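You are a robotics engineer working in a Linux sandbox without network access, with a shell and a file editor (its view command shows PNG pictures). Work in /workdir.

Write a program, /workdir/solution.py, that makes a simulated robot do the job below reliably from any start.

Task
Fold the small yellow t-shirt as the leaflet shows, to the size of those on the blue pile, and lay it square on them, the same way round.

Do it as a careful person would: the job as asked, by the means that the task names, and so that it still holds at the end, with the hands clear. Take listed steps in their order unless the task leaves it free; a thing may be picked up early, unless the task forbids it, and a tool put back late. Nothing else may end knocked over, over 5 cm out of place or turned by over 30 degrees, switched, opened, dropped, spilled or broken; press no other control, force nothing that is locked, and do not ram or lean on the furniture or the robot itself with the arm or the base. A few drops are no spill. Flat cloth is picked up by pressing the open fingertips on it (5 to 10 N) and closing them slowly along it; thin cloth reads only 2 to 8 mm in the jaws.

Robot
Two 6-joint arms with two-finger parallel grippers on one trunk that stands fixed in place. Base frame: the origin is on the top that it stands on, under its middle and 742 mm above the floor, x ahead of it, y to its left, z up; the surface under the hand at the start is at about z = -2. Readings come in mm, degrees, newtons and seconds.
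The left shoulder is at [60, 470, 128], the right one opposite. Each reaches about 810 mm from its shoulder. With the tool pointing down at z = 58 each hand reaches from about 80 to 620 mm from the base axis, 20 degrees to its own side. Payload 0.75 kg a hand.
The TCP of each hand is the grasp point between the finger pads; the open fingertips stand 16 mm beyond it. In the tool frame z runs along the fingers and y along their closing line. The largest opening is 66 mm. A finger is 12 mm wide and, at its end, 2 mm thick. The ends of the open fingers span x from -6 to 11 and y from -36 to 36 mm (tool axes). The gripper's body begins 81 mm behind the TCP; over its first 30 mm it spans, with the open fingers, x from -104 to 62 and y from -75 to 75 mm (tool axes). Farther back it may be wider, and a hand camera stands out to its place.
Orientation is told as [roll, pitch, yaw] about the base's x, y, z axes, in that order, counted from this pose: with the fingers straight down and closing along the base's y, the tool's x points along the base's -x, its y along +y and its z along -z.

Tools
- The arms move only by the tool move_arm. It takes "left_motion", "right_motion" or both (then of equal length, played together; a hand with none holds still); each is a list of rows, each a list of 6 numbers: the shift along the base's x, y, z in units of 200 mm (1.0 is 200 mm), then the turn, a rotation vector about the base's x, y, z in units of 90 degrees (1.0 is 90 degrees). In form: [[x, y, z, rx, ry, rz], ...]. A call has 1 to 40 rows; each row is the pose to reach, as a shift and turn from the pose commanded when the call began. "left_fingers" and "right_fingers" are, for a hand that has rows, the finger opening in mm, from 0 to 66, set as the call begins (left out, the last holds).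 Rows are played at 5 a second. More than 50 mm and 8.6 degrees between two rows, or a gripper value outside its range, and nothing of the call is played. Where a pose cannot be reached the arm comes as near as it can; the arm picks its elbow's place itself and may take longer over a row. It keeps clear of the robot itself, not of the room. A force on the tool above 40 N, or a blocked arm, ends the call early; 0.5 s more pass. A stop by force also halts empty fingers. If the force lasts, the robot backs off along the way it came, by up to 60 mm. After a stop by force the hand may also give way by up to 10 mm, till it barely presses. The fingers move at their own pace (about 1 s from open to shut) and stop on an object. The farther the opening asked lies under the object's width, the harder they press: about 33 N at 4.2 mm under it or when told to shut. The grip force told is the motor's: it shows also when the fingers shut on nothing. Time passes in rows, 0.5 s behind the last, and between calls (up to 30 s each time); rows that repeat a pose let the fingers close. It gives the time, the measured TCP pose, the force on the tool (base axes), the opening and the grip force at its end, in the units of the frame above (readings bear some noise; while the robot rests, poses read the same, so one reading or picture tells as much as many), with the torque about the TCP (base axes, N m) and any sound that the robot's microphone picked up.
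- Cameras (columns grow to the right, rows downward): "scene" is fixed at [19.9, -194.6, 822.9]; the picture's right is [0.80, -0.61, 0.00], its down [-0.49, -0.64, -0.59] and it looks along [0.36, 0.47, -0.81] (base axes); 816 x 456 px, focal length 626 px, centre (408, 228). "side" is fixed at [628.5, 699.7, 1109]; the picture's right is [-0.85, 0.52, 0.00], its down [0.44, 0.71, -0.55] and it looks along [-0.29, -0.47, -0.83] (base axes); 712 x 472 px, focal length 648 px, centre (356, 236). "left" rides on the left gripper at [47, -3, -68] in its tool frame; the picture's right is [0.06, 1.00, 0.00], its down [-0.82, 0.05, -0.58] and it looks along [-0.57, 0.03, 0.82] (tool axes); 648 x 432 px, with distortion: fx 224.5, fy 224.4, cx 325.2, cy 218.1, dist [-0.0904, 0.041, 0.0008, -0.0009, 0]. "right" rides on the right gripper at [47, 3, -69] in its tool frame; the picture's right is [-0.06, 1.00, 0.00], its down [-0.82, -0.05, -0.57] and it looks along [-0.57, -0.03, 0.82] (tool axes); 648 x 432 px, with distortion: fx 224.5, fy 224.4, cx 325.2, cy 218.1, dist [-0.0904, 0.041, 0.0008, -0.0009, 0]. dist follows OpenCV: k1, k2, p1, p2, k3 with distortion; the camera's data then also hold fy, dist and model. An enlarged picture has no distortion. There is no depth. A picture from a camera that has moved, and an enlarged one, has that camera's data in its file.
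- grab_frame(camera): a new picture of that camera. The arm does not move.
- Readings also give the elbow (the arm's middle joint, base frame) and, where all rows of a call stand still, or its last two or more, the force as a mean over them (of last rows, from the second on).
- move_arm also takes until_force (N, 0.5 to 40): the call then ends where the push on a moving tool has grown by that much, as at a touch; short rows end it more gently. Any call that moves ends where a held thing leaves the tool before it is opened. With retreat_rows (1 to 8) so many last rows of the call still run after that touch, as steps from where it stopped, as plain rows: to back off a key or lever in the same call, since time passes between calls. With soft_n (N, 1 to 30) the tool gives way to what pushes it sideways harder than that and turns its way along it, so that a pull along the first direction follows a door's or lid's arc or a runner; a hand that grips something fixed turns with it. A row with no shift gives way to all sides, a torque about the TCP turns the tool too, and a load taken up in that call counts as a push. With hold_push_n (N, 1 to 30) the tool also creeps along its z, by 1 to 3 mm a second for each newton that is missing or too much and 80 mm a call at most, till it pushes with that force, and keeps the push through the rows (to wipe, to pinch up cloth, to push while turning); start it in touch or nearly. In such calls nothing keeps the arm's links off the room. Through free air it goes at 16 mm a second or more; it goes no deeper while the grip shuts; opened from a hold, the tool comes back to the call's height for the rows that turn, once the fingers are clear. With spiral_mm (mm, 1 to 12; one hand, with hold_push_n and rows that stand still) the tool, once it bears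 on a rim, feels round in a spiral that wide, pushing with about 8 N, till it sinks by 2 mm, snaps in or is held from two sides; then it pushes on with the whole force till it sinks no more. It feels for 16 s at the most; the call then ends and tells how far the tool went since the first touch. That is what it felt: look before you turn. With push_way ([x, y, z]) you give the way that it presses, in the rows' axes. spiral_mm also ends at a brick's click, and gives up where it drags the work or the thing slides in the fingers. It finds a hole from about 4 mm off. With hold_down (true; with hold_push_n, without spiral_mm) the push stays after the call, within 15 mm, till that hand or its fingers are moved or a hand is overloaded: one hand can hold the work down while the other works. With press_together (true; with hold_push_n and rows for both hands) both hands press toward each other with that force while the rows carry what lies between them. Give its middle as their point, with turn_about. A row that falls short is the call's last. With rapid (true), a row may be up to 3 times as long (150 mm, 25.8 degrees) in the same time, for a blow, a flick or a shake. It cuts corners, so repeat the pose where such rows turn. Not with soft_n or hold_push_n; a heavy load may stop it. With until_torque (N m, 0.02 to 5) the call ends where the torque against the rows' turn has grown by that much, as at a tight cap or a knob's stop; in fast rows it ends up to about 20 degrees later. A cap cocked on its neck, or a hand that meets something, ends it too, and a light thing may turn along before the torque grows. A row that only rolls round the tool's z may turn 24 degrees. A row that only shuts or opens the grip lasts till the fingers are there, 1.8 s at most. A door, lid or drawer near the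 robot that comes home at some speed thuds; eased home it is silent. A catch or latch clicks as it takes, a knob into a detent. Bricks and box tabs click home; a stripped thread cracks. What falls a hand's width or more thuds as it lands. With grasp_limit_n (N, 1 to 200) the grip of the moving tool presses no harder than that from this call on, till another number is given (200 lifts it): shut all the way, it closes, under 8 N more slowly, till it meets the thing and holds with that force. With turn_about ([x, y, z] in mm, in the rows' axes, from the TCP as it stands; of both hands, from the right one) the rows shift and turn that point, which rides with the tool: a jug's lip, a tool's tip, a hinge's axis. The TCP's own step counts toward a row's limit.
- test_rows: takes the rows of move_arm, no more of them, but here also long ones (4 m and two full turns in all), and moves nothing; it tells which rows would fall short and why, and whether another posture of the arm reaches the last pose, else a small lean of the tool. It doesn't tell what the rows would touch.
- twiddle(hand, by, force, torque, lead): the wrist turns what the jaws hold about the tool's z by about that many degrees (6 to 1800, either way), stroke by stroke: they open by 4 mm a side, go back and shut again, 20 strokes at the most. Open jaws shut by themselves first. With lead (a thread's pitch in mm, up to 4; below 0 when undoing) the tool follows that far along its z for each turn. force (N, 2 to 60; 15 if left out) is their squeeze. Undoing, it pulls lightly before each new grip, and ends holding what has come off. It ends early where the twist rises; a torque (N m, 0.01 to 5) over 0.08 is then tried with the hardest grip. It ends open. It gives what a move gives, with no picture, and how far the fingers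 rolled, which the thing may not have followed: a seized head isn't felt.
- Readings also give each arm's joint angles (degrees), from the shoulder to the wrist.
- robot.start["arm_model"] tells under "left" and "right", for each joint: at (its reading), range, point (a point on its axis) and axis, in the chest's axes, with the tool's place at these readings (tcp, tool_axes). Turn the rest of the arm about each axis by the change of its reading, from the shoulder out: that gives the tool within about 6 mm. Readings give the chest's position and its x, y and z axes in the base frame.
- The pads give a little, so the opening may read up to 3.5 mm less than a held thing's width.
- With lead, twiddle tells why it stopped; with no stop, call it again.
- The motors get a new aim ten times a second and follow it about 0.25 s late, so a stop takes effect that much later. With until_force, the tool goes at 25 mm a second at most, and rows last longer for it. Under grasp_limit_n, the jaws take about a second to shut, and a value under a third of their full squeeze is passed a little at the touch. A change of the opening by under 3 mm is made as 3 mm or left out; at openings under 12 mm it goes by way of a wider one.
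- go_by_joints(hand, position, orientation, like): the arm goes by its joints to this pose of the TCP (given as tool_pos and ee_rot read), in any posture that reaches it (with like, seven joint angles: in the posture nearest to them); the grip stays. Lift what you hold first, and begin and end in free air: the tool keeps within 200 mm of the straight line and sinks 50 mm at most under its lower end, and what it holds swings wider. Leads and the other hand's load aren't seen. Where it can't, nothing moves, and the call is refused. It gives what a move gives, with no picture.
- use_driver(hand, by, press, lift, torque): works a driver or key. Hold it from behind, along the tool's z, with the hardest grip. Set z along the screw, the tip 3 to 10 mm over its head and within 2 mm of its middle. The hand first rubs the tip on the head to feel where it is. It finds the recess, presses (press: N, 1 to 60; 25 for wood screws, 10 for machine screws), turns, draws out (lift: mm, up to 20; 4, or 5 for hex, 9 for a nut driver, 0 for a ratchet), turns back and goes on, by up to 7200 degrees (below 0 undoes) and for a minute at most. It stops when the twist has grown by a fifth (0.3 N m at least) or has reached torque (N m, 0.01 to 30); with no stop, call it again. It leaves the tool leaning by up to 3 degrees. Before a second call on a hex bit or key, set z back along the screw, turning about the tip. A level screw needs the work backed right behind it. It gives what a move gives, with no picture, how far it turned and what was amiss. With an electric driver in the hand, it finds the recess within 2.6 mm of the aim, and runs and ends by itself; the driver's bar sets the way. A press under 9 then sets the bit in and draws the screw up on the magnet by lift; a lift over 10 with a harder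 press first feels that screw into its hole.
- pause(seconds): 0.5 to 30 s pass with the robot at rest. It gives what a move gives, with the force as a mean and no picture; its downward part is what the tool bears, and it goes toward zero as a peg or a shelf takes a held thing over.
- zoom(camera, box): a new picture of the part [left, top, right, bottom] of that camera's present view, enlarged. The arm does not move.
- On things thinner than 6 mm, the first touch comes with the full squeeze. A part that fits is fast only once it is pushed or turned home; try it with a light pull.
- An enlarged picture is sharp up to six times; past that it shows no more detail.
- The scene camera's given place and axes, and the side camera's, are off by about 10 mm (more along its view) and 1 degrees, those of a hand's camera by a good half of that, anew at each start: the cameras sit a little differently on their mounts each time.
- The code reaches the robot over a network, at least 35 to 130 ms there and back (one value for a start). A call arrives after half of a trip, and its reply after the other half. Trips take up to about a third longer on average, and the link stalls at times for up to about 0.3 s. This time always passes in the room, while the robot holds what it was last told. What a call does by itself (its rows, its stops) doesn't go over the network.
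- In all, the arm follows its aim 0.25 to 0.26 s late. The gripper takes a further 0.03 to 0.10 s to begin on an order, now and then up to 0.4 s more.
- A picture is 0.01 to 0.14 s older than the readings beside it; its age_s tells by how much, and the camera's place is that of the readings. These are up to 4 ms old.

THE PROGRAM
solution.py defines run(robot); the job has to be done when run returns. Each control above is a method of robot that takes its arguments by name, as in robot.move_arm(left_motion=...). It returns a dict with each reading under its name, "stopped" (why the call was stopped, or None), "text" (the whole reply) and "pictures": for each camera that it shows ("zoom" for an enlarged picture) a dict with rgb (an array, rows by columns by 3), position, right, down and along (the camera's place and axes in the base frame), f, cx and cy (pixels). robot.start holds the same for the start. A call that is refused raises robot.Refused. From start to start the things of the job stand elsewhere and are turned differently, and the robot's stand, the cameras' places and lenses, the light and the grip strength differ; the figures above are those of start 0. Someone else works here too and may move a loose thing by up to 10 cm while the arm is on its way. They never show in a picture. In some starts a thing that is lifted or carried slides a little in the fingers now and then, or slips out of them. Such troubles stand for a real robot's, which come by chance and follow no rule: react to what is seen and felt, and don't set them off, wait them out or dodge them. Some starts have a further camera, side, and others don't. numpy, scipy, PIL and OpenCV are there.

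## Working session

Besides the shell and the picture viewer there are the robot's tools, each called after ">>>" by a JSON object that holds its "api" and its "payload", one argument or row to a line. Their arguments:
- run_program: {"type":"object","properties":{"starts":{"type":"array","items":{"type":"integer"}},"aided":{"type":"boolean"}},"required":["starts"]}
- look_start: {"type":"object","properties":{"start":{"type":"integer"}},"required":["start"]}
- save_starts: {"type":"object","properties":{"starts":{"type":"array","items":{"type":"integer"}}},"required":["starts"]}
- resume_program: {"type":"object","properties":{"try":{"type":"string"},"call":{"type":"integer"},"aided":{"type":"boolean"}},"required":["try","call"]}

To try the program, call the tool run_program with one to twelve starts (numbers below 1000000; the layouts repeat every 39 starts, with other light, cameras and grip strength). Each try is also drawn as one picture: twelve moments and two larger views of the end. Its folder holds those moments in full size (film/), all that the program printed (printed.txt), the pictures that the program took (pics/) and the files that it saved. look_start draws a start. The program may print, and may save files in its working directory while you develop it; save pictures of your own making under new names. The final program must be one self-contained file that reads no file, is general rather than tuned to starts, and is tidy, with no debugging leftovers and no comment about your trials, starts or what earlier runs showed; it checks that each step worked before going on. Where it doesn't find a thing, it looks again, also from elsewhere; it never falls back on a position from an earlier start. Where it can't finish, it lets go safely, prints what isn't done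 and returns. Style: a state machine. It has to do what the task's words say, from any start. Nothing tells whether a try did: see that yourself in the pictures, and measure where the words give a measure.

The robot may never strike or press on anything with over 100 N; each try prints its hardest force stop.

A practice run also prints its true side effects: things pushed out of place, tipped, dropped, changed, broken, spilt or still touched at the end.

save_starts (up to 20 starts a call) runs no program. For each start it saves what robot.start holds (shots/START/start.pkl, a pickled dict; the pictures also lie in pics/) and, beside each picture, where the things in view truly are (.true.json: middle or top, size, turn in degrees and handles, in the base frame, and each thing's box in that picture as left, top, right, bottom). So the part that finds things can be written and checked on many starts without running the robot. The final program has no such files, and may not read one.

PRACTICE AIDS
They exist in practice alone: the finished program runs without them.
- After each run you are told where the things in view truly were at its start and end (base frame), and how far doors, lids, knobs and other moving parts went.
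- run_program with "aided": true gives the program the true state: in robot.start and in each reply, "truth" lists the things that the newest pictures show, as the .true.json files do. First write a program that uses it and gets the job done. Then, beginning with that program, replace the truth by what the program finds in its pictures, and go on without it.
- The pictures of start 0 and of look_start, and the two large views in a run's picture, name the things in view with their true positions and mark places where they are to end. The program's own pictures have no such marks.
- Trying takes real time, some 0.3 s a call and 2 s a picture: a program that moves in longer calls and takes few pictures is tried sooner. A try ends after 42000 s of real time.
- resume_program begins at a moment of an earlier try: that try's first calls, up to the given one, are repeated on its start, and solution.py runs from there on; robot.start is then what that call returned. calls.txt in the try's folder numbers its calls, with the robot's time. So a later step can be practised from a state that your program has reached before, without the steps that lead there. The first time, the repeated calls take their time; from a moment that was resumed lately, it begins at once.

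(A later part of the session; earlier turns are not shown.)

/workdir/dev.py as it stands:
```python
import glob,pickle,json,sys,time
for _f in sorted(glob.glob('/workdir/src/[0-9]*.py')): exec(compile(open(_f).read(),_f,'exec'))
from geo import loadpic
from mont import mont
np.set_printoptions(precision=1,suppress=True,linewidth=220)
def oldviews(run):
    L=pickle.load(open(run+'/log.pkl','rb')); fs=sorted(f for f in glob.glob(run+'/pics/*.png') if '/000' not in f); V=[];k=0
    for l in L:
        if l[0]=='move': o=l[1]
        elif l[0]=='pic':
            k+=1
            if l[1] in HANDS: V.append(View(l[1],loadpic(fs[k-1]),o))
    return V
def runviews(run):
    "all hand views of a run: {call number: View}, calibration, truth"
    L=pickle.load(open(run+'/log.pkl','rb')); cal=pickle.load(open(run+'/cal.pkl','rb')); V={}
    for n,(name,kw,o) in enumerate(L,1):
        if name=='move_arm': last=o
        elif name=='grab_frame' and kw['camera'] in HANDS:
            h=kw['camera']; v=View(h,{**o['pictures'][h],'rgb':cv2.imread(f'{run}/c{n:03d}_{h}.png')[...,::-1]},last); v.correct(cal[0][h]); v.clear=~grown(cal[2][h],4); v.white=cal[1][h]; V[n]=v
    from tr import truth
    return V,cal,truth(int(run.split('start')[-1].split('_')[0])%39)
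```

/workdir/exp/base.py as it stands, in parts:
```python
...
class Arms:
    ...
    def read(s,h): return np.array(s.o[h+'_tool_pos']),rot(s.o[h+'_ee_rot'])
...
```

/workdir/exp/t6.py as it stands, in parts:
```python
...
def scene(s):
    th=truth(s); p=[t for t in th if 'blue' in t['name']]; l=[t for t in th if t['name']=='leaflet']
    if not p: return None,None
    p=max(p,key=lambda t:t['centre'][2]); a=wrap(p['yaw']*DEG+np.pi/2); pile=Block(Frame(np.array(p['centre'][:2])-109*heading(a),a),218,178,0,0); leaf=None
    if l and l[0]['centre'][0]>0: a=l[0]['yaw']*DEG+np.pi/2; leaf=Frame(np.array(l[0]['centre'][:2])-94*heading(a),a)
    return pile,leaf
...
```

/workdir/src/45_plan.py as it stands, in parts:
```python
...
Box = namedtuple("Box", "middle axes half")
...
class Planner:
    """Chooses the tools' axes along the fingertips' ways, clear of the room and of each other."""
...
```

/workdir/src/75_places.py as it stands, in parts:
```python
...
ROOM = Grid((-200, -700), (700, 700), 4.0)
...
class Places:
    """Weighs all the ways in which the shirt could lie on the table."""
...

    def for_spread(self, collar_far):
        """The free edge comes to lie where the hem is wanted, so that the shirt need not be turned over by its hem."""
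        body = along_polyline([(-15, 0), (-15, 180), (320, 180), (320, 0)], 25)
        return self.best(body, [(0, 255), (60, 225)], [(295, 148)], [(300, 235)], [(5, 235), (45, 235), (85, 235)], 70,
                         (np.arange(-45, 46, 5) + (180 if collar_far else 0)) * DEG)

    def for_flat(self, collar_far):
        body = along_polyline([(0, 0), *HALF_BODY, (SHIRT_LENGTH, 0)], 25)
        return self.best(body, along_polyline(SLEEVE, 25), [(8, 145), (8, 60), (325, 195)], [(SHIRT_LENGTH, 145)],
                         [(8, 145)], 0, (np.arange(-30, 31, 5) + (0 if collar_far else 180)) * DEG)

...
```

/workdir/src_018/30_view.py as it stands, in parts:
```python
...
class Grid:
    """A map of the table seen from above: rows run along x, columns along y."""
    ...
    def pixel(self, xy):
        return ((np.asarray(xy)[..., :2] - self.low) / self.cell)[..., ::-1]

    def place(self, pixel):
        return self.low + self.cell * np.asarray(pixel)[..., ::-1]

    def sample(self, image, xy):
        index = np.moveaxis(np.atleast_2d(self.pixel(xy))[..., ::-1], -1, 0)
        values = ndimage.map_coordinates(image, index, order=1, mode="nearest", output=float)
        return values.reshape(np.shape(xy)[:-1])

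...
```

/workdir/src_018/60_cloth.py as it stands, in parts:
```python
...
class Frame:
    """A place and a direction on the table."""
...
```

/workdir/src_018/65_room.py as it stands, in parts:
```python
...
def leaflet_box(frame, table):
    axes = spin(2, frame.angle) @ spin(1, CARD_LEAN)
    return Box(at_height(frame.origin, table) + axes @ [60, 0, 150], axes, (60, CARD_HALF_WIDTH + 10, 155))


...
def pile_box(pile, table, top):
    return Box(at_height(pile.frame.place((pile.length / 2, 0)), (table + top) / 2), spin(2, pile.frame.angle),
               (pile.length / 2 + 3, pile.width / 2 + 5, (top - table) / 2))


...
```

```bash
cd /workdir && sed -n 276,290p src/80_job.py; cat crop.py st.py ed.py; ls runs | tail -30; G=1 T=1 W=540 O=v/a.png python3 crop.py 016 4 480 1229/89 1210/78 1211/88 1212/108 1213/94 1215/97 1227/110 1233/102
```

```text
    def lies_flat(self):
        cloth = self.sight.cloth
        u, v = self.hem.local(cloth.rim).T
        shoulders = cloth.depth(self.hem.place(both_sides(along_polyline(HALF_BODY[1:], 15))))
        return (u.max() > SHIRT_LENGTH - 15 and shoulders.min() > -25 and min(v.max(), -v.min()) > HALF_HEM + 22)

    def ground(self, hand, point, reach=8):
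        """The height of what cloth lies on around this point: the table, the pile or an arm's foot plate."""
        boxes = [self.planner.things["pile"], *(box for box in ROBOT_PARTS if box.half[2] < 20)]
        return max([self.hands.level[hand], *(box.middle[2] + box.half[2] for box in boxes
                                              if box_distance(box, at_height(point, box.middle[2])) < reach)])

    def on_cloth(self, hand, grasp, strict=1.0, lean=(0.0, 0.0)):
        return Stop(at_height(grasp.point, self.ground(hand, grasp.point)), grasp.ridge, strict, True, lean)

# crop.py run cols size start/oNNN ... : views cropped about the shirt, 500 mm wide unless W=
import sys,cv2,numpy as np,glob,pickle,os
exec(open('dev.py').read())
run,cols,px=sys.argv[1],int(sys.argv[2]),int(sys.argv[3]); ims=[]; Wd=float(os.environ.get('W',540))
for f in sys.argv[4:]:
  s,ns=f.split('/'); fs=sorted(glob.glob(f'runs/{run}_*{s}*/o*.pkl'))
  if '-' in ns: a,b=map(int,ns.split('-')); fs=[g for g in fs if a<=int(g[-7:-4])<=b]
  elif ns=='last': fs=fs[-1:]
  else: fs=[g for g in fs if int(g[-7:-4]) in map(int,ns.split(','))]
  for g in fs:
    t,im=pickle.load(open(g,'rb')); im=np.float32(im); m=largest_part(grown(is_yellow(im),-2)); P=MAP.xy[m]; c=(P.min(0)+P.max(0))/2
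    G=Grid(c-Wd/2,c+Wd/2-1e-3,Wd/px); a=cv2.remap(im,np.float32(MAP.pixel(G.xy)),None,cv2.INTER_LINEAR); a=np.uint8(np.clip(a[...,::-1]*210,0,255)).copy()
    if t and os.environ.get('T'):
        for k,p in enumerate(t['own_corners']): cv2.circle(a,tuple(np.int_(G.pixel(p)).tolist()),3,[(255,0,0),(255,0,0),(0,0,255),(0,0,255)][k],-1)
    if os.environ.get('G'):
        L=pickle.load(open(os.path.dirname(g)+'/log.pkl','rb'))
        for nm,kw,o in L[int(g[-7:-4]):]:
            if nm=='grab_frame' and kw['camera'] in HANDS: break
            if 'hold_push_n' in kw:
                for h in HANDS:
                    if h+'_motion' in kw:
                        e=pickle.load(open(os.path.dirname(g)+'/cal.pkl','rb'))[0][h]; p,A=forward(h,inverse(h,*read_pose(o,h))+e[:6]); q=np.int_(G.pixel([p+17*A[:,1],p-17*A[:,1]])).tolist()
                        cv2.line(a,q[0],q[1],(0,200,0) if o[h+'_gripper_width']>.7 else (255,0,255),2)
    a=np.ascontiguousarray(a[::-1,::-1][:px,:px]); cv2.putText(a,s+' '+g[-7:-4],(2,12),0,.4,(0,0,255),1); ims.append(a)
while len(ims)%cols: ims.append(ims[0]*0)
cv2.imwrite(os.environ.get('O','v/a.png'),np.vstack([np.hstack(ims[i:i+cols]) for i in range(0,len(ims),cols)]))
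# st.py RUN START : map crops in one row, scene pictures below
import sys,os,glob,cv2,numpy as np
r,s=sys.argv[1:3]; n=len(glob.glob(f'runs/{r}_start{s}/o*.pkl'))
os.system(f'G=1 T=1 W={os.environ.get("W",480)} O=v/a.png python3 crop.py {r} 5 360 {s}/0-999')
a=cv2.imread('v/a.png'); x0,y0=map(int,os.environ.get('XY','230,170').split(','))
ims=[cv2.resize(cv2.imread(f)[y0:y0+260,x0:x0+390],(600,400),interpolation=cv2.INTER_CUBIC) for f in sorted(glob.glob(f'runs/{r}_start{s}/c*scene.png'))]
while len(ims)%3: ims.append(ims[0]*0)
cv2.imwrite('v/a.png',np.vstack([a]+[np.hstack(ims[i:i+3]) for i in range(0,len(ims),3)]))
def sub(f,a,b):
    import glob
    f=glob.glob('/workdir/src/'+f+'*')[0] if f[0].isdigit() else f
    s=open(f).read(); assert s.count(a)==1,(f,a,s.count(a)); open(f,'w').write(s.replace(a,b))
012_start1020
013_start1031
014_start1170
014_start1171
014_start1173
014_start1174
014_start1175
014_start1176
014_start1177
014_start1181
014_start1182
014_start1187
014_start1193
014_start1207
015_start1050
016_start1210
016_start1211
016_start1212
016_start1213
016_start1215
016_start1216
016_start1221
016_start1222
016_start1224
016_start1227
016_start1229
016_start1233
017_start1229
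018_start1229
019_start1229
```

View /workdir/v/a.png

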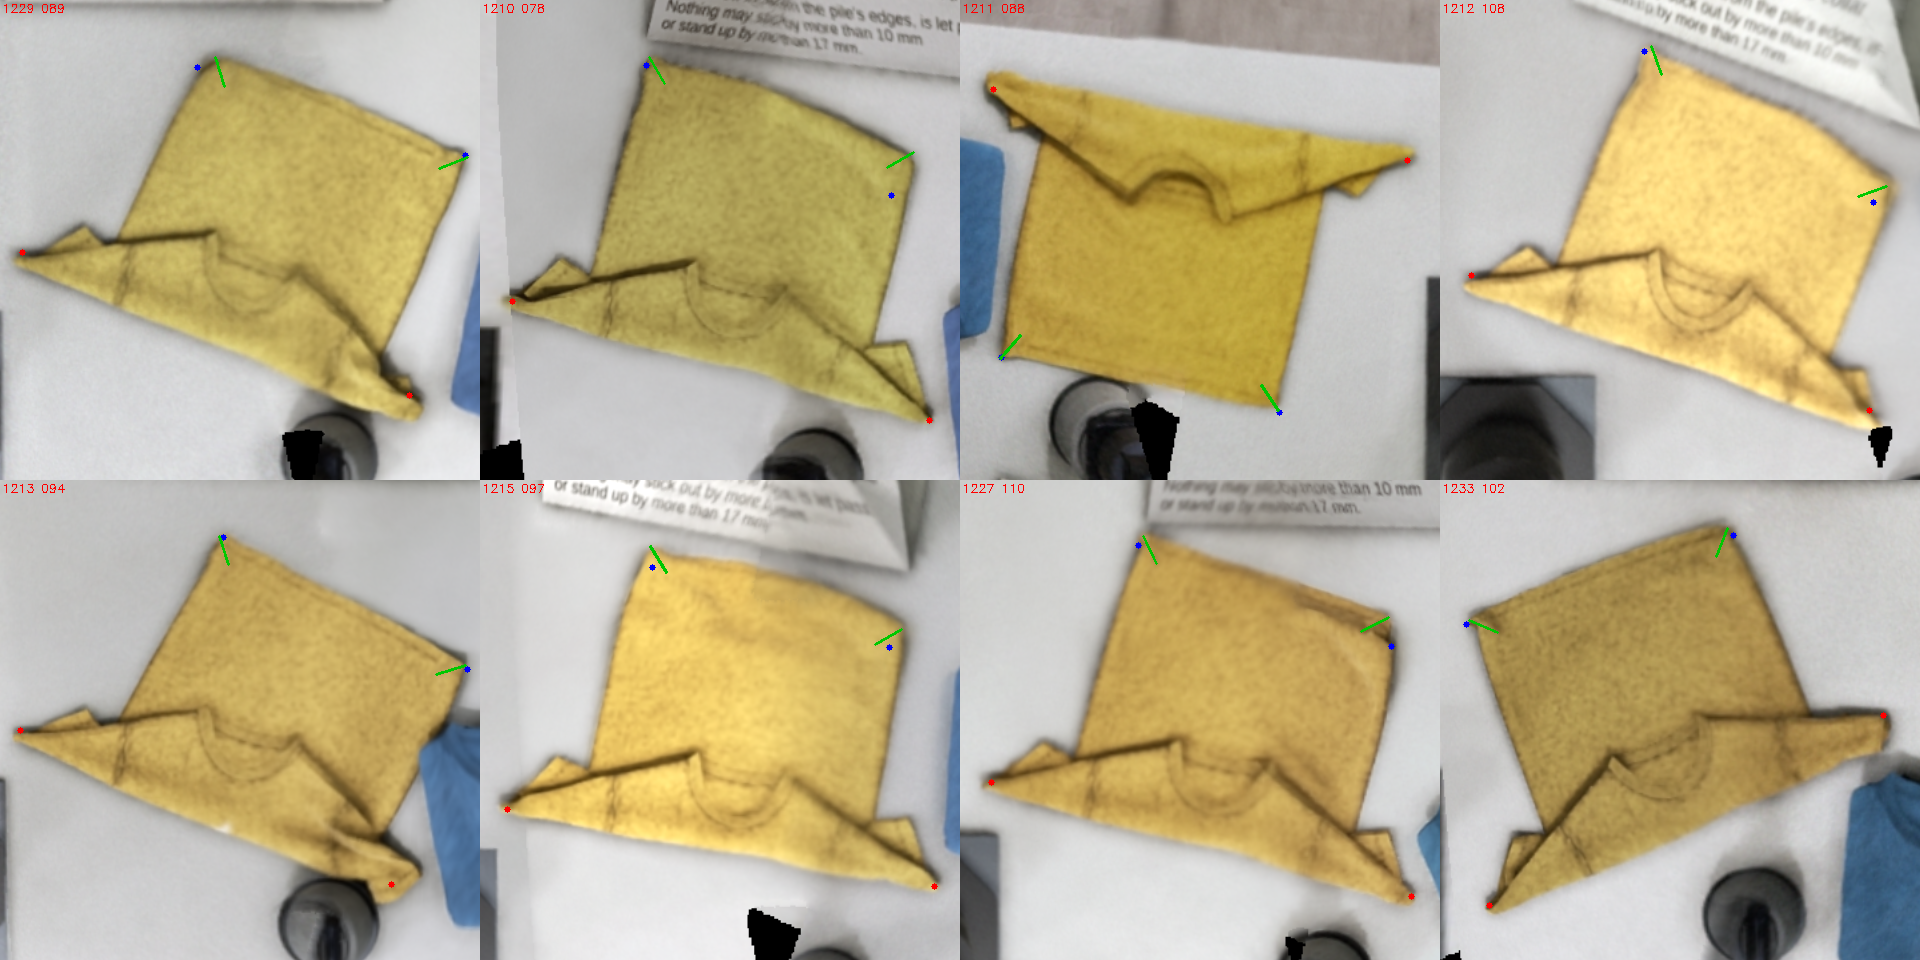

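```bash
cd /workdir && for s in 1210 1212 1227; do ls runs/016_start$s/o*.pkl | tr '\n' ' ' | sed 's/runs[^ ]*\/o//g'; echo; done; G=1 T=1 W=580 O=v/a.png python3 crop.py 016 4 480 1229/108 1210/79-100 1211/104 1212/109-130 1213/113 1215/114 1227/111-130 1233/115
```

```text
038.pkl 051.pkl 065.pkl 078.pkl 093.pkl 113.pkl 126.pkl 131.pkl 138.pkl 160.pkl 176.pkl 
054.pkl 064.pkl 083.pkl 108.pkl 126.pkl 153.pkl 164.pkl 185.pkl 208.pkl 217.pkl 
055.pkl 068.pkl 087.pkl 110.pkl 129.pkl 146.pkl 158.pkl 176.pkl 187.pkl 199.pkl 212.pkl 226.pkl 
```

View /workdir/v/a.png

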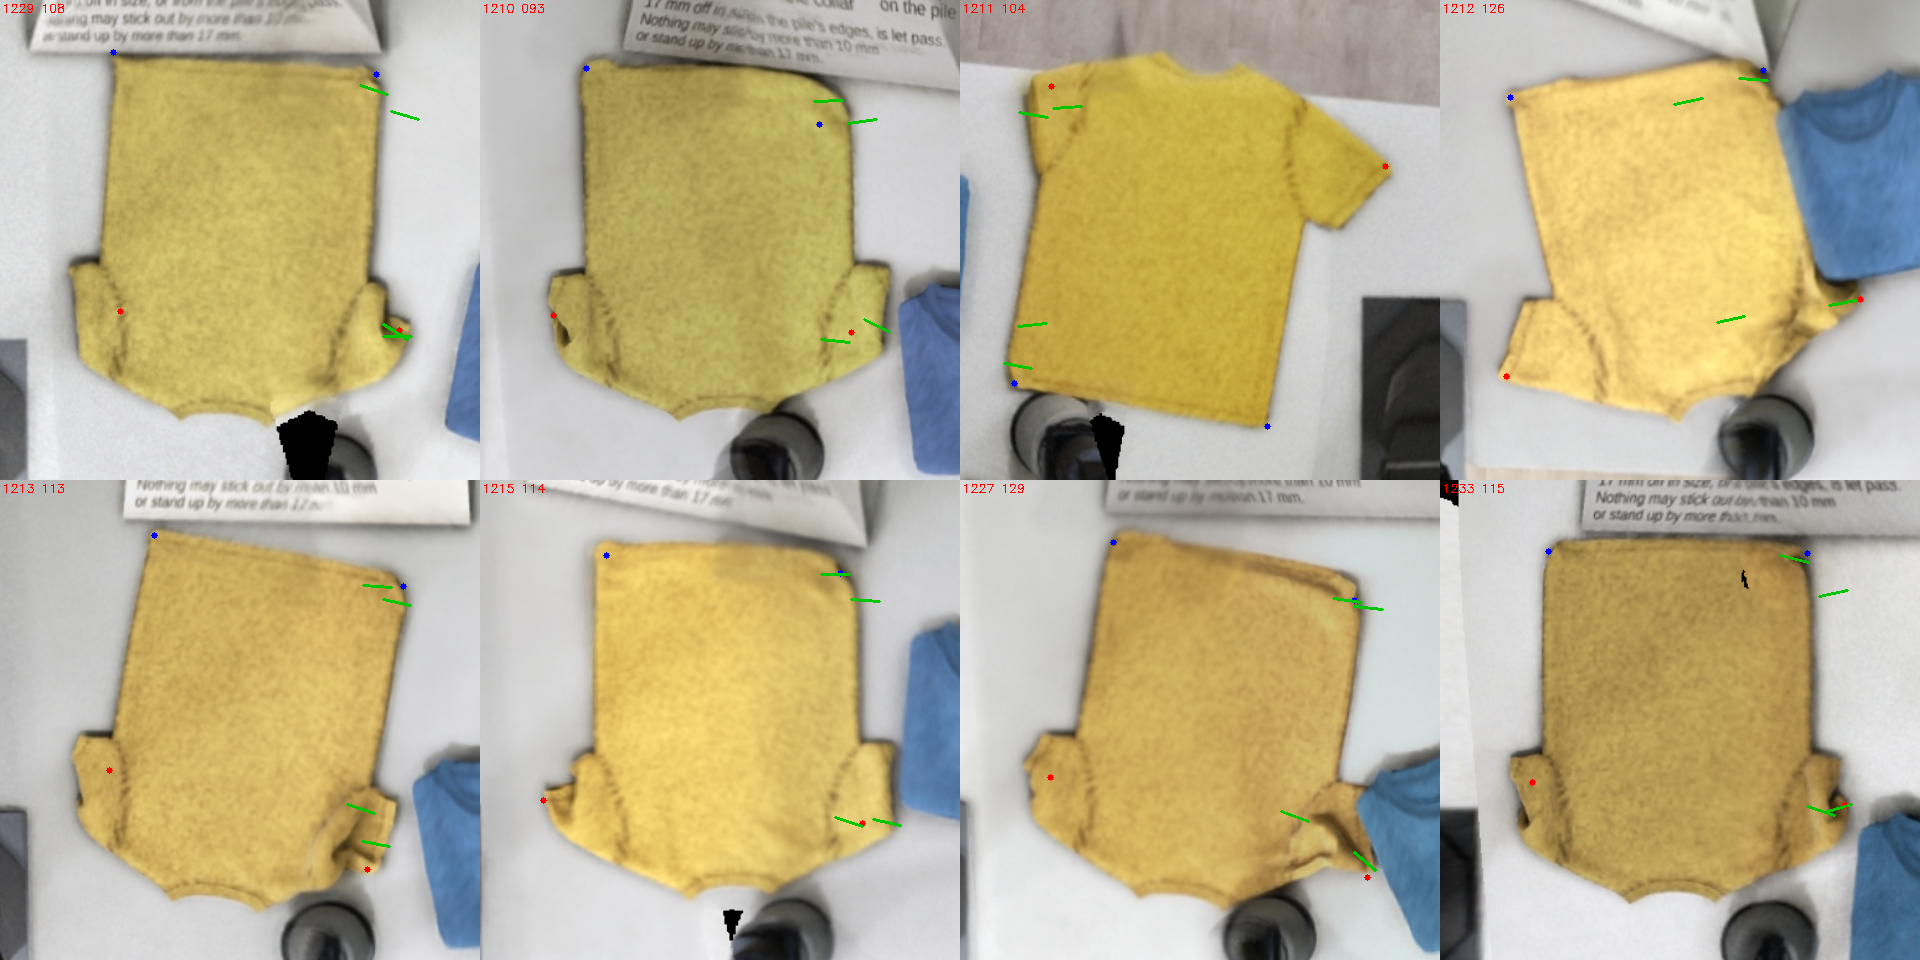

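```bash
cd /workdir && python3 - <<'E'
import re,glob,os
for run in ('014','016'):
    L=[]
    for d in sorted(glob.glob(f'runs/{run}_*')):
        n=0
        for l in open(d+'/notes.txt'):
            m=re.match(r'#(\d+)',l)
            if m: n=int(m[1])
            m=re.match(r'ROUND (\d+) area (\d+) like ([\d.]+) len \[ *([\d.]+) +([\d.]+)',l)
            if m and float(m[3])>.5 and float(m[4])<390 and float(m[5])>215: L.append(d.split('start')[1]+'/%d'%n)
    print(run,len(L),L)
    os.system(f'T=1 W=560 O=v/{run}.png python3 crop.py {run} 6 320 '+' '.join(L))
import cv2,numpy as np
cv2.imwrite('v/a.png',np.vstack([cv2.imread(f'v/{r}.png') for r in('014','016')]))
E
```

```text
014 15 ['1170/176', '1171/178', '1173/104', '1173/142', '1174/191', '1176/134', '1177/104', '1181/98', '1181/147', '1182/92', '1187/189', '1187/219', '1187/228', '1193/141', '1207/147']
016 9 ['1210/78', '1211/88', '1212/108', '1213/94', '1213/229', '1215/97', '1227/110', '1229/89', '1233/102']
```

View /workdir/v/a.png

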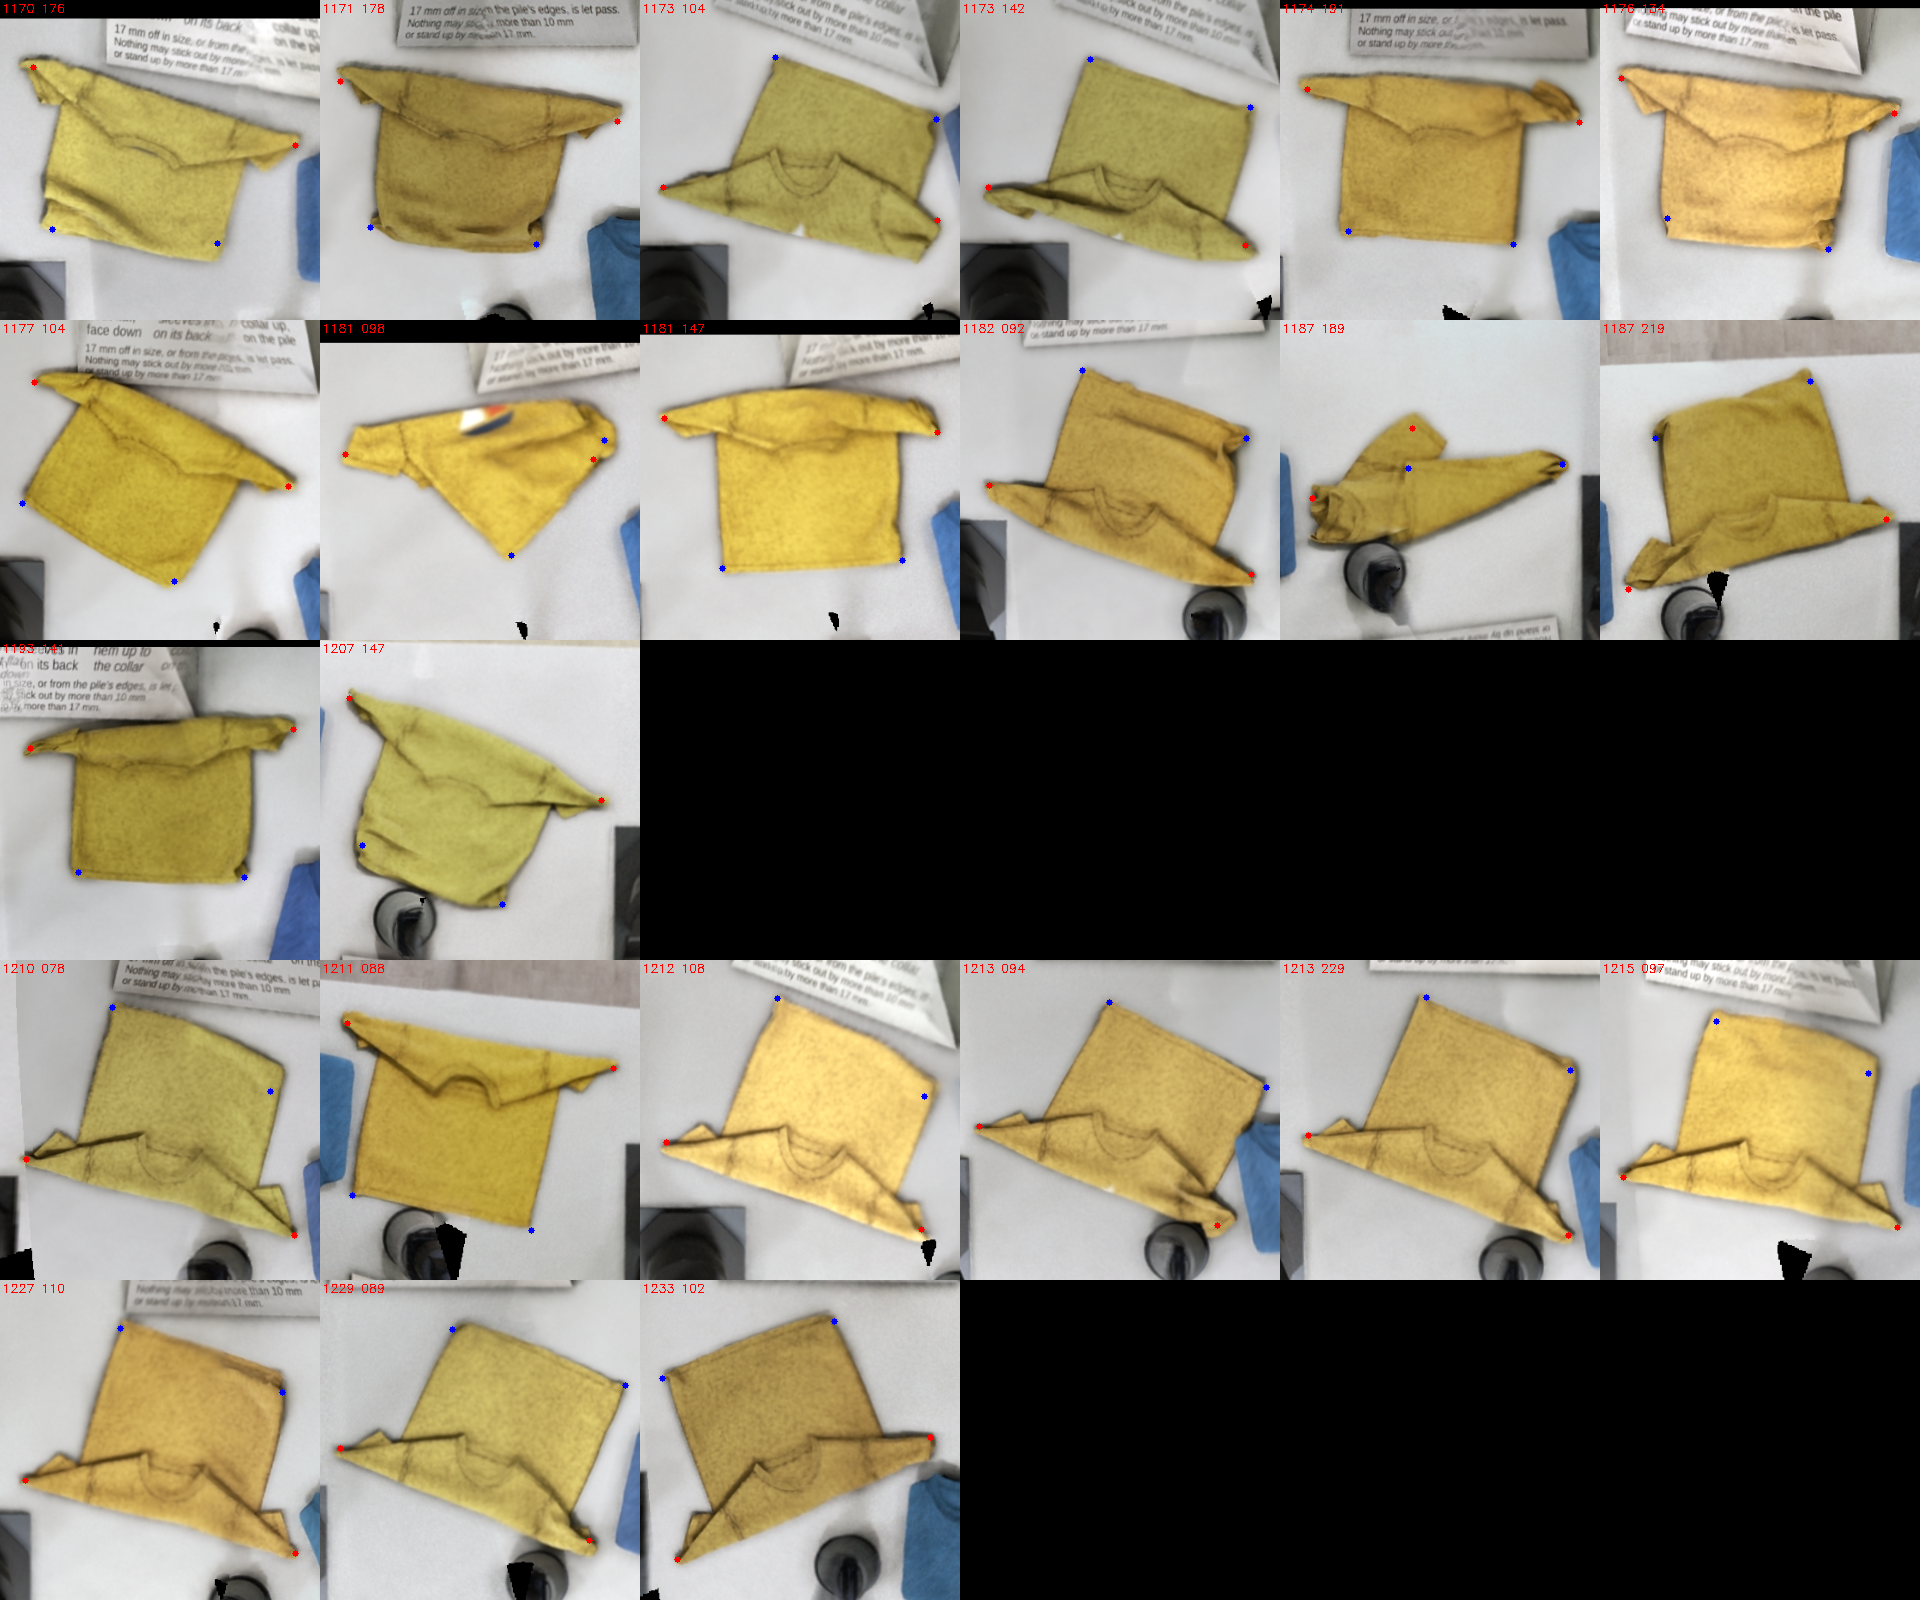

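```bash
cd /workdir && cat exp/t6.py; cat dev.py | head -20; cat tr.py; cat fake.py; cat src/20_kin.py
```

```text
exec(open('dev.py').read())
from tr import truth
def scene(s):
    th=truth(s); p=[t for t in th if 'blue' in t['name']]; l=[t for t in th if t['name']=='leaflet']
    if not p: return None,None
    p=max(p,key=lambda t:t['centre'][2]); a=wrap(p['yaw']*DEG+np.pi/2); pile=Block(Frame(np.array(p['centre'][:2])-109*heading(a),a),218,178,0,0); leaf=None
    if l and l[0]['centre'][0]>0: a=l[0]['yaw']*DEG+np.pi/2; leaf=Frame(np.array(l[0]['centre'][:2])-94*heading(a),a)
    return pile,leaf
if __name__=='__main__':
  for s in range(39):
    pile,leaf=scene(s)
    if pile is None: print(s,None); continue
    P=Planner(); P.things['pile']=pile_box(pile,0,40); pf=pile.frame; out=[]
    for ue,dr,dep,gp in((14,-1,200,140),(175,1,175,150)):
        a1=leftward(pf.across*np.sign(pf.across[1])); down=[(ue-dr*(dep+10),40+dep+30),*np.linspace((ue-dr*(dep+10),40+dep),(ue-dr*20,70),6),(ue,53)]; best=99
        for y in(0,np.pi/2):
            try: best=min(best,P.plan(by_hand([abreast(pf.place((u,0)),a1,gp,z,dict(left=y,right=y),.5) for u,z in down]),{},{},15)[1])
            except NoWay: pass
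        out.append(round(float(best),1))
    print(s,np.int_(pf.place((109,0))),round(pf.angle/DEG),'leaf',leaf and (*np.int_(leaf.origin).tolist(),round(leaf.angle/DEG)),out)
import glob,pickle,json,sys,time
for _f in sorted(glob.glob('/workdir/src/[0-9]*.py')): exec(compile(open(_f).read(),_f,'exec'))
from geo import loadpic
from mont import mont
np.set_printoptions(precision=1,suppress=True,linewidth=220)
def oldviews(run):
    L=pickle.load(open(run+'/log.pkl','rb')); fs=sorted(f for f in glob.glob(run+'/pics/*.png') if '/000' not in f); V=[];k=0
    for l in L:
        if l[0]=='move': o=l[1]
        elif l[0]=='pic':
            k+=1
            if l[1] in HANDS: V.append(View(l[1],loadpic(fs[k-1]),o))
    return V
def runviews(run):
    "all hand views of a run: {call number: View}, calibration, truth"
    L=pickle.load(open(run+'/log.pkl','rb')); cal=pickle.load(open(run+'/cal.pkl','rb')); V={}
    for n,(name,kw,o) in enumerate(L,1):
        if name=='move_arm': last=o
        elif name=='grab_frame' and kw['camera'] in HANDS:
            h=kw['camera']; v=View(h,{**o['pictures'][h],'rgb':cv2.imread(f'{run}/c{n:03d}_{h}.png')[...,::-1]},last); v.correct(cal[0][h]); v.clear=~grown(cal[2][h],4); v.white=cal[1][h]; V[n]=v
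import json,glob,pickle,numpy as np
def truth(s):
    th={}
    for f in sorted(glob.glob(f'shots/{s}/pics/*.true.json')):
        for t in json.load(open(f))['things']:
            th[(t['name'],tuple(t['centre']))]=t
    return list(th.values())
if __name__=='__main__':
  for s in range(40):
    th=truth(s); d=pickle.load(open(f'shots/{s}/start.pkl','rb'))
    print(s,list(d['pictures']),'L',d['left_tool_pos'],d['left_ee_rot'][2],'R',d['right_tool_pos'],d['right_ee_rot'][2],'cam',d['pictures']['scene']['position'])
    for t in sorted(th,key=lambda t:(t['name'],t['centre'][2])):
        if 'yellow' in t['name']: print('   Y',np.int_(t['centre']),np.int_(t['own_corners']).tolist(),np.int_(t['neck']),t['top_z'],t['lies_open'])
        else: print('   ',t['name'][:8],np.int_(t['centre']),t['yaw'],np.int_(t['size']) if s<2 else '',end='')
# kinematic dry run of solution.py with drawn shapes: catches plain bugs and reach problems before a slow try
import sys,os,pickle,glob,numpy as np
sys.path.insert(0,'/workdir'); from tr import truth
from scipy.spatial.transform import Rotation as Rot
s=int(sys.argv[1]); os.makedirs(f'/tmp/f_start{s}',exist_ok=True)
st=pickle.load(open(f'shots/{s%39}/start.pkl','rb')); th=truth(s%39)
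src=open('solution.py').read(); os.chdir(f'/tmp/f_start{s}'); open('notes.txt','w'); [os.remove(f) for f in glob.glob('o*')]
G={}; exec(compile(src,'/workdir/solution.py','exec'),G); Frame=G['Frame']; MAP=G['MAP']; DEG=np.pi/180; import cv2
p=([t for t in th if 'blue' in t['name']]+[dict(centre=[40,-210],yaw=-93)])[0]; PF=Frame(p['centre'][:2],p['yaw']*DEG+np.pi/2)
l=([t for t in th if t['name']=='leaflet']+[dict(centre=[-300,0] if PF.origin[1]>0 else [450,20],yaw=-100)])[0]; a=l['yaw']*DEG+np.pi/2; W={'leaf':Frame(np.array(l['centre'][:2])-94*G['heading'](a),a)}
def pts():
    r=np.random.rand(600,2); z=r[:,0]*240+15
    return np.r_[np.c_[W['leaf'].place(np.c_[z*np.tan(28*DEG),r[:,1]*410-205]),z],np.c_[PF.place(r*140-70),z*0+34]]
G['calibrate']=lambda V,F:({h:np.zeros(12) for h in F},pts()); G['points_in_space']=lambda V:pts()
sym=lambda T:np.r_[np.array(T),np.array(T)[::-1]*[1,-1]]
c=[t for t in th if 'yellow' in t['name']]; W['shape']=Frame(c[0]['centre'][:2] if c else(150,130),1.).place([(-90,-80),(-90,80),(60,90),(130,0),(60,-90)]); W['print']=None
J=G['Job']
def hook(name,f):
    if not hasattr(J,name): return
    old=getattr(J,name)
    def new(self,*a):
        r=old(self,*a); f(self,*a); return r
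    new.__name__=name; setattr(J,name,new)
FLAT=sym([(0,155),(245,155),(265,205),(345,215),(360,155),(420,45)])
hook('slide_leaflet',lambda j,g:(W.update(leaf=g),j.set_leaflet(g)))
hook('string_out',lambda j:W.update(shape=j.places['rope'][0].frame.place([(0,250),(70,0),(0,-235),(-70,0)])))
def laid(j,place,ridges,gap,lay):
    f=W['frame']=place.frame; W['half']={1:HF,-1:HF}; W.update(shape=f.place(FLAT if lay.gap<400 else sym([(0,245),(80,200),(60,155),(305,155)])),print=None)
HF=np.array([(0,155),(245,155),(265,205),(345,215),(360,155),(420,45)]); H1=np.array([(0,90),(245,90),(280,130),(340,125),(360,90),(395,90),(420,45)]); H2=np.array([(0,90),(395,90),(420,45)])
hook('lay_down',laid)
def drawn(j,p,a,b):
    W['shape']=b.place(a.local(W['shape'])); W['frame']=Frame(b.place(a.local(W['frame'].origin)),W['frame'].angle+b.angle-a.angle)
hook('slide',drawn)
def folded(j,paths,crease,fold):
    f=W['frame']; g=np.sign(f.local(crease.origin)[1])
    if abs(f.local(crease.origin)[0])>100: W['shape']=f.place(sym([(203,90),(395,90),(420,45)])); return
    W['half'][g]=H2; W['shape']=f.place(np.r_[W['half'][1],W['half'][-1][::-1]*[1,-1]])
hook('fold_over',folded)
class R:
    class Refused(Exception): pass
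    start=st; o=dict(st,pictures={})
    def move_arm(s,**kw):
        o=s.o=dict(s.o); o['stopped']=None
        for h in('left','right'):
            if h+'_motion' in kw:
                p0=np.array(o[h+'_tool_pos']); r0=Rot.from_euler('xyz',o[h+'_ee_rot'],degrees=True)
                for r in np.array(kw[h+'_motion']):
                    o[h+'_tool_pos']=list(p0+200*r[:3]); o[h+'_ee_rot']=list((Rot.from_rotvec(r[3:]*np.pi/2)*r0).as_euler('xyz',degrees=True))
                    q=G['inverse'](h,*G['read_pose'](o,h))
                    if np.any(q<G['JOINT_LOW']-.04)|np.any(q>G['JOINT_HIGH']+.04): print('limit',round(o['time']),h,np.degrees(q).round())
                P=G['read_pose'](o,h)[0]; onp=(abs(PF.local(P))<[118,100]).all(); o[h+'_ft_force']=[0,0,12*(P[2]<40*onp)]
                n=len(kw[h+'_motion'])
                if h+'_fingers' in kw:
                    if o[h+'_gripper_width']==3 and onp and kw[h+'_fingers']>3: W.update(shape=PF.place(sym([(-110,90),(90,90),(110,45)])),print=PF.place((0,0)))
                    o[h+'_gripper_width']=max(3,kw[h+'_fingers'])
        o['time']+=.2*n+.6+3*('hold_push_n' in kw); return o
    def grab_frame(s,camera):
        q=st['pictures'].get(camera,st['pictures']['scene']); p=dict(q)
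        if camera in('left','right'):
            a,A=G['read_pose'](st,camera); b,B=G['read_pose'](s.o,camera)
            p['position']=b+B@A.T@(q['position']-a)
            for k in('right','down','along'): p[k]=B@A.T@q[k]
            v=G['View'](camera,p,s.o); yy,xx=np.mgrid[:432:2,:648:2]; px=np.c_[xx.ravel(),yy.ravel()]+.5; im=np.zeros((216,324,3),np.uint8)+200
            def paint(poly,z,c): im[MAP.sample(np.float32(MAP.fill(poly)),v.on_level(px,z)).reshape(216,324)>.5]=c
            paint(PF.place(sym([(-109,89),(88,89),(109,45)])),34,(60,100,170)); z=50 if np.abs(W['shape'].mean(0)-PF.origin).max()<60 else 4; paint(W['shape'],z,(200,170,60))
            if W['print'] is not None: paint(W['print']+np.array([(-20,-20),(20,0),(-20,20)]),z,(60,70,120))
            im=im.repeat(2,0).repeat(2,1); im[200:,200:240]=0; im[200:,400:440]=0; p['rgb']=im
        return dict(pictures={camera:p})
G['Arms'].pressed=lambda *a:None
r=R(); G['run'](r); print(s,s%39,'time',round(r.o['time']))

# ---------------------------------------------------------------- the arms' geometry

SHOULDER = {hand: np.array([60.0, 470.0 * SIDE[hand], 128.0]) for hand in HANDS}
UPPER_ARM, FOREARM, WRIST_TO_TIP, TCP_TO_TIP = 305.9, 300.0, 216.0, 16.0
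JOINT_LOW = np.array([-170, -88, 25, -165, 8, -168]) * DEG
JOINT_HIGH = np.array([170, 79, 162, 165, 123, 168]) * DEG
FINGERS_DOWN = np.diag([-1.0, 1.0, -1.0])
OPEN = 66.0


def spin(axis, angle):
    """Turns (one or many) about the x, y or z axis, given as 0, 1 or 2."""
    one, two = (axis + 1) % 3, (axis + 2) % 3
    matrix = np.zeros(np.shape(angle) + (3, 3))
    matrix[..., axis, axis] = 1
    matrix[..., one, one] = matrix[..., two, two] = np.cos(angle)
    matrix[..., two, one], matrix[..., one, two] = np.sin(angle), -np.sin(angle)
    return matrix


def tool_axes(yaw, lean=0.0, toward=0.0):
    """Fingers down at this yaw, then leaned so that they point toward that bearing."""
    return spin(2, toward) @ spin(1, -lean) @ spin(2, yaw - toward) @ FINGERS_DOWN


def links(hand, q):
    """Elbow, wrist and tool axes for the joints q: swivel, shoulder, elbow, roll, pitch, roll."""
    q = np.moveaxis(q, -1, 0)
    upper = spin(2, q[0]) @ spin(1, q[1])
    fore = upper @ spin(1, q[2])
    elbow = SHOULDER[hand] + UPPER_ARM * upper[..., 2]
    return elbow, elbow + FOREARM * fore[..., 2], fore @ spin(2, q[3]) @ spin(1, q[4]) @ spin(2, q[5])


def forward(hand, q):
    _, wrist, axes = links(hand, q)
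    return wrist + WRIST_TO_TIP * axes[..., 2], axes


def inverse(hand, point, axes):
    """Joint angles (elbow up) for one pose or many; out of reach the elbow comes out just past its limit."""
    w = point - WRIST_TO_TIP * axes[..., 2] - SHOULDER[hand]
    swivel = np.arctan2(w[..., 1], w[..., 0])
    bend = (norm(w) ** 2 - UPPER_ARM ** 2 - FOREARM ** 2) / (2 * UPPER_ARM * FOREARM)
    elbow = np.arccos(np.clip(bend, -1, np.cos(JOINT_LOW[2] - 0.06)))
    shoulder = (np.arctan2(norm(w[..., :2]), w[..., 2])
                - np.arctan2(FOREARM * np.sin(elbow), UPPER_ARM + FOREARM * np.cos(elbow)))
    m = spin(1, -shoulder - elbow) @ spin(2, -swivel) @ axes
    return np.stack([swivel, shoulder, elbow, np.arctan2(m[..., 1, 2], m[..., 0, 2]),
                     np.arccos(np.clip(m[..., 2, 2], -1, 1)),
                     np.arctan2(m[..., 2, 1], -m[..., 2, 0])], -1)


def azimuth(hand, point):
    return bearing(np.asarray(point)[:2] - SHOULDER[hand][:2])


def read_pose(reply, hand):
    axes = Rotation.from_euler("xyz", reply[hand + "_ee_rot"], degrees=True).as_matrix() @ FINGERS_DOWN
    return np.array(reply[hand + "_tool_pos"]) + TCP_TO_TIP * axes[:, 2], axes



# Balls that cover the gripper: x, y, z from the fingertips' middle, share of the opening in y, radius.
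GRIPPER = np.array([[2, 3, -10, 0.5, 9], [2, -3, -10, -0.5, 9], [0, 7, -42, 0.5, 16],
                    [0, -7, -42, -0.5, 16], [0, 10, -80, 0.5, 24], [0, -10, -80, -0.5, 24],
                    [0, 52, -110, 0, 30], [0, -52, -110, 0, 30], [47, 0, -92, 0, 22],
                    [-82, 10, -125, 0, 33], [-82, -10, -125, 0, 33], [-40, 0, -150, 0, 26],
                    [0, 0, -150, 0, 42], [0, 0, -216, 0, 42]])
ALONG_LINK = np.array([0.0, 0.2, 0.4, 0.6, 0.8])[:, None]
RADII = np.r_[GRIPPER[:, 4], [40] * 9]


def body(hand, q, opening):
    """Middles of the balls that cover the gripper, the forearm and the upper arm."""
    elbow, wrist, axes = links(hand, q)
    elbow, wrist = elbow[..., None, :], wrist[..., None, :]
    local = GRIPPER[:, :3] + np.outer(GRIPPER[:, 3], [0, opening, 0]) + WRIST_TO_TIP * UP
    return np.concatenate([wrist + local @ np.swapaxes(axes, -1, -2), elbow + ALONG_LINK * (wrist - elbow),
                           elbow + ALONG_LINK[1:] * (SHOULDER[hand] - elbow)], -2)


def gap_between(balls, others):
    """The least distance between two arms' balls (one set or many)."""
    squares = ((balls ** 2).sum(-1)[..., None] + (others ** 2).sum(-1)[..., None, :]
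               - 2 * balls @ np.swapaxes(others, -1, -2))
    return (np.sqrt(np.maximum(squares, 0)) - RADII[:, None] - RADII).min((-2, -1))
```

```bash
cd /workdir && cp -r src src_019 && cat > exp/lay.py <<'E'
# draws the layouts with the chosen places
import sys; sys.path.insert(0,'.'); 
_n=__name__; __name__='x'; exec(open('exp/t6.py').read())
G=Grid((-150,-480),(650,560),4.3); ims=[]
def poly(im,P,c,closed=True): cv2.polylines(im,[np.int32(G.pixel(P)*8)],closed,c,1,cv2.LINE_AA,3)
HF=np.array([(0,155),(245,155),(220,205),(300,250),(360,155),(428,50)]); SH=np.r_[HF,HF[::-1]*[1,-1]]
def setup(s,back=505):
    pile,leaf=scene(s); P=Planner(); P.things['pile']=pile_box(pile,0,40)
    l2=leaf and (Frame((back,leaf.origin[1]),0) if leaf.place([(0,210),(0,-210)])[:,0].min()<back-10 else leaf)
    P.things['leaflet']=leaflet_box(l2,0) if leaf else Box(np.array([-300, 0, 120]), np.eye(3), (200, 400, 150))
    return pile,leaf,l2,P,Places(P,Frame((600 if leaf else 455,0),0))
if _n=='__main__':
  for s in range(39):
    if scene(s)[0] is None: continue
    pile,leaf,l2,P,R=setup(s); cf=pile.frame.along[0]<0
    im=np.full((*G.shape,3),255,np.uint8); im[ROOM.sample(R.low,G.xy)<=0]=190; im[ROOM.sample(R.tall,G.xy)<=0]=120
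    poly(im,pile.frame.place([(0,89),(195,89),(218,0),(195,-89),(0,-89)]),(255,0,0))
    if leaf: poly(im,leaf.place([(0,210),(0,-210)]),(200,0,200))
    f=R.for_flat(cf)[0]; poly(im,f.frame.place(SH),(0,140,0)); t=f'{s} {f.cost:.1f}'
    if hasattr(R,'for_spread'): g=R.for_spread(cf)[0]; poly(im,g.frame.place([(0,245),(310,155),(310,-155),(0,-245)]),(0,0,255)); t+=f' {g.cost:.1f}'
    im=np.ascontiguousarray(im[::-1,::-1]); cv2.putText(im,t,(2,12),0,.45,(0,0,200),1); im[-1]=im[:,-1]=0; ims.append(im)
  while len(ims)%8: ims.append(ims[0]*0)
  cv2.imwrite('v/a.png',np.vstack([np.hstack(ims[i:i+8]) for i in range(0,len(ims),8)]))
E
time python3 exp/lay.py
```

```text
real	0m22.598s
user	0m21.208s
sys	0m1.573s
```

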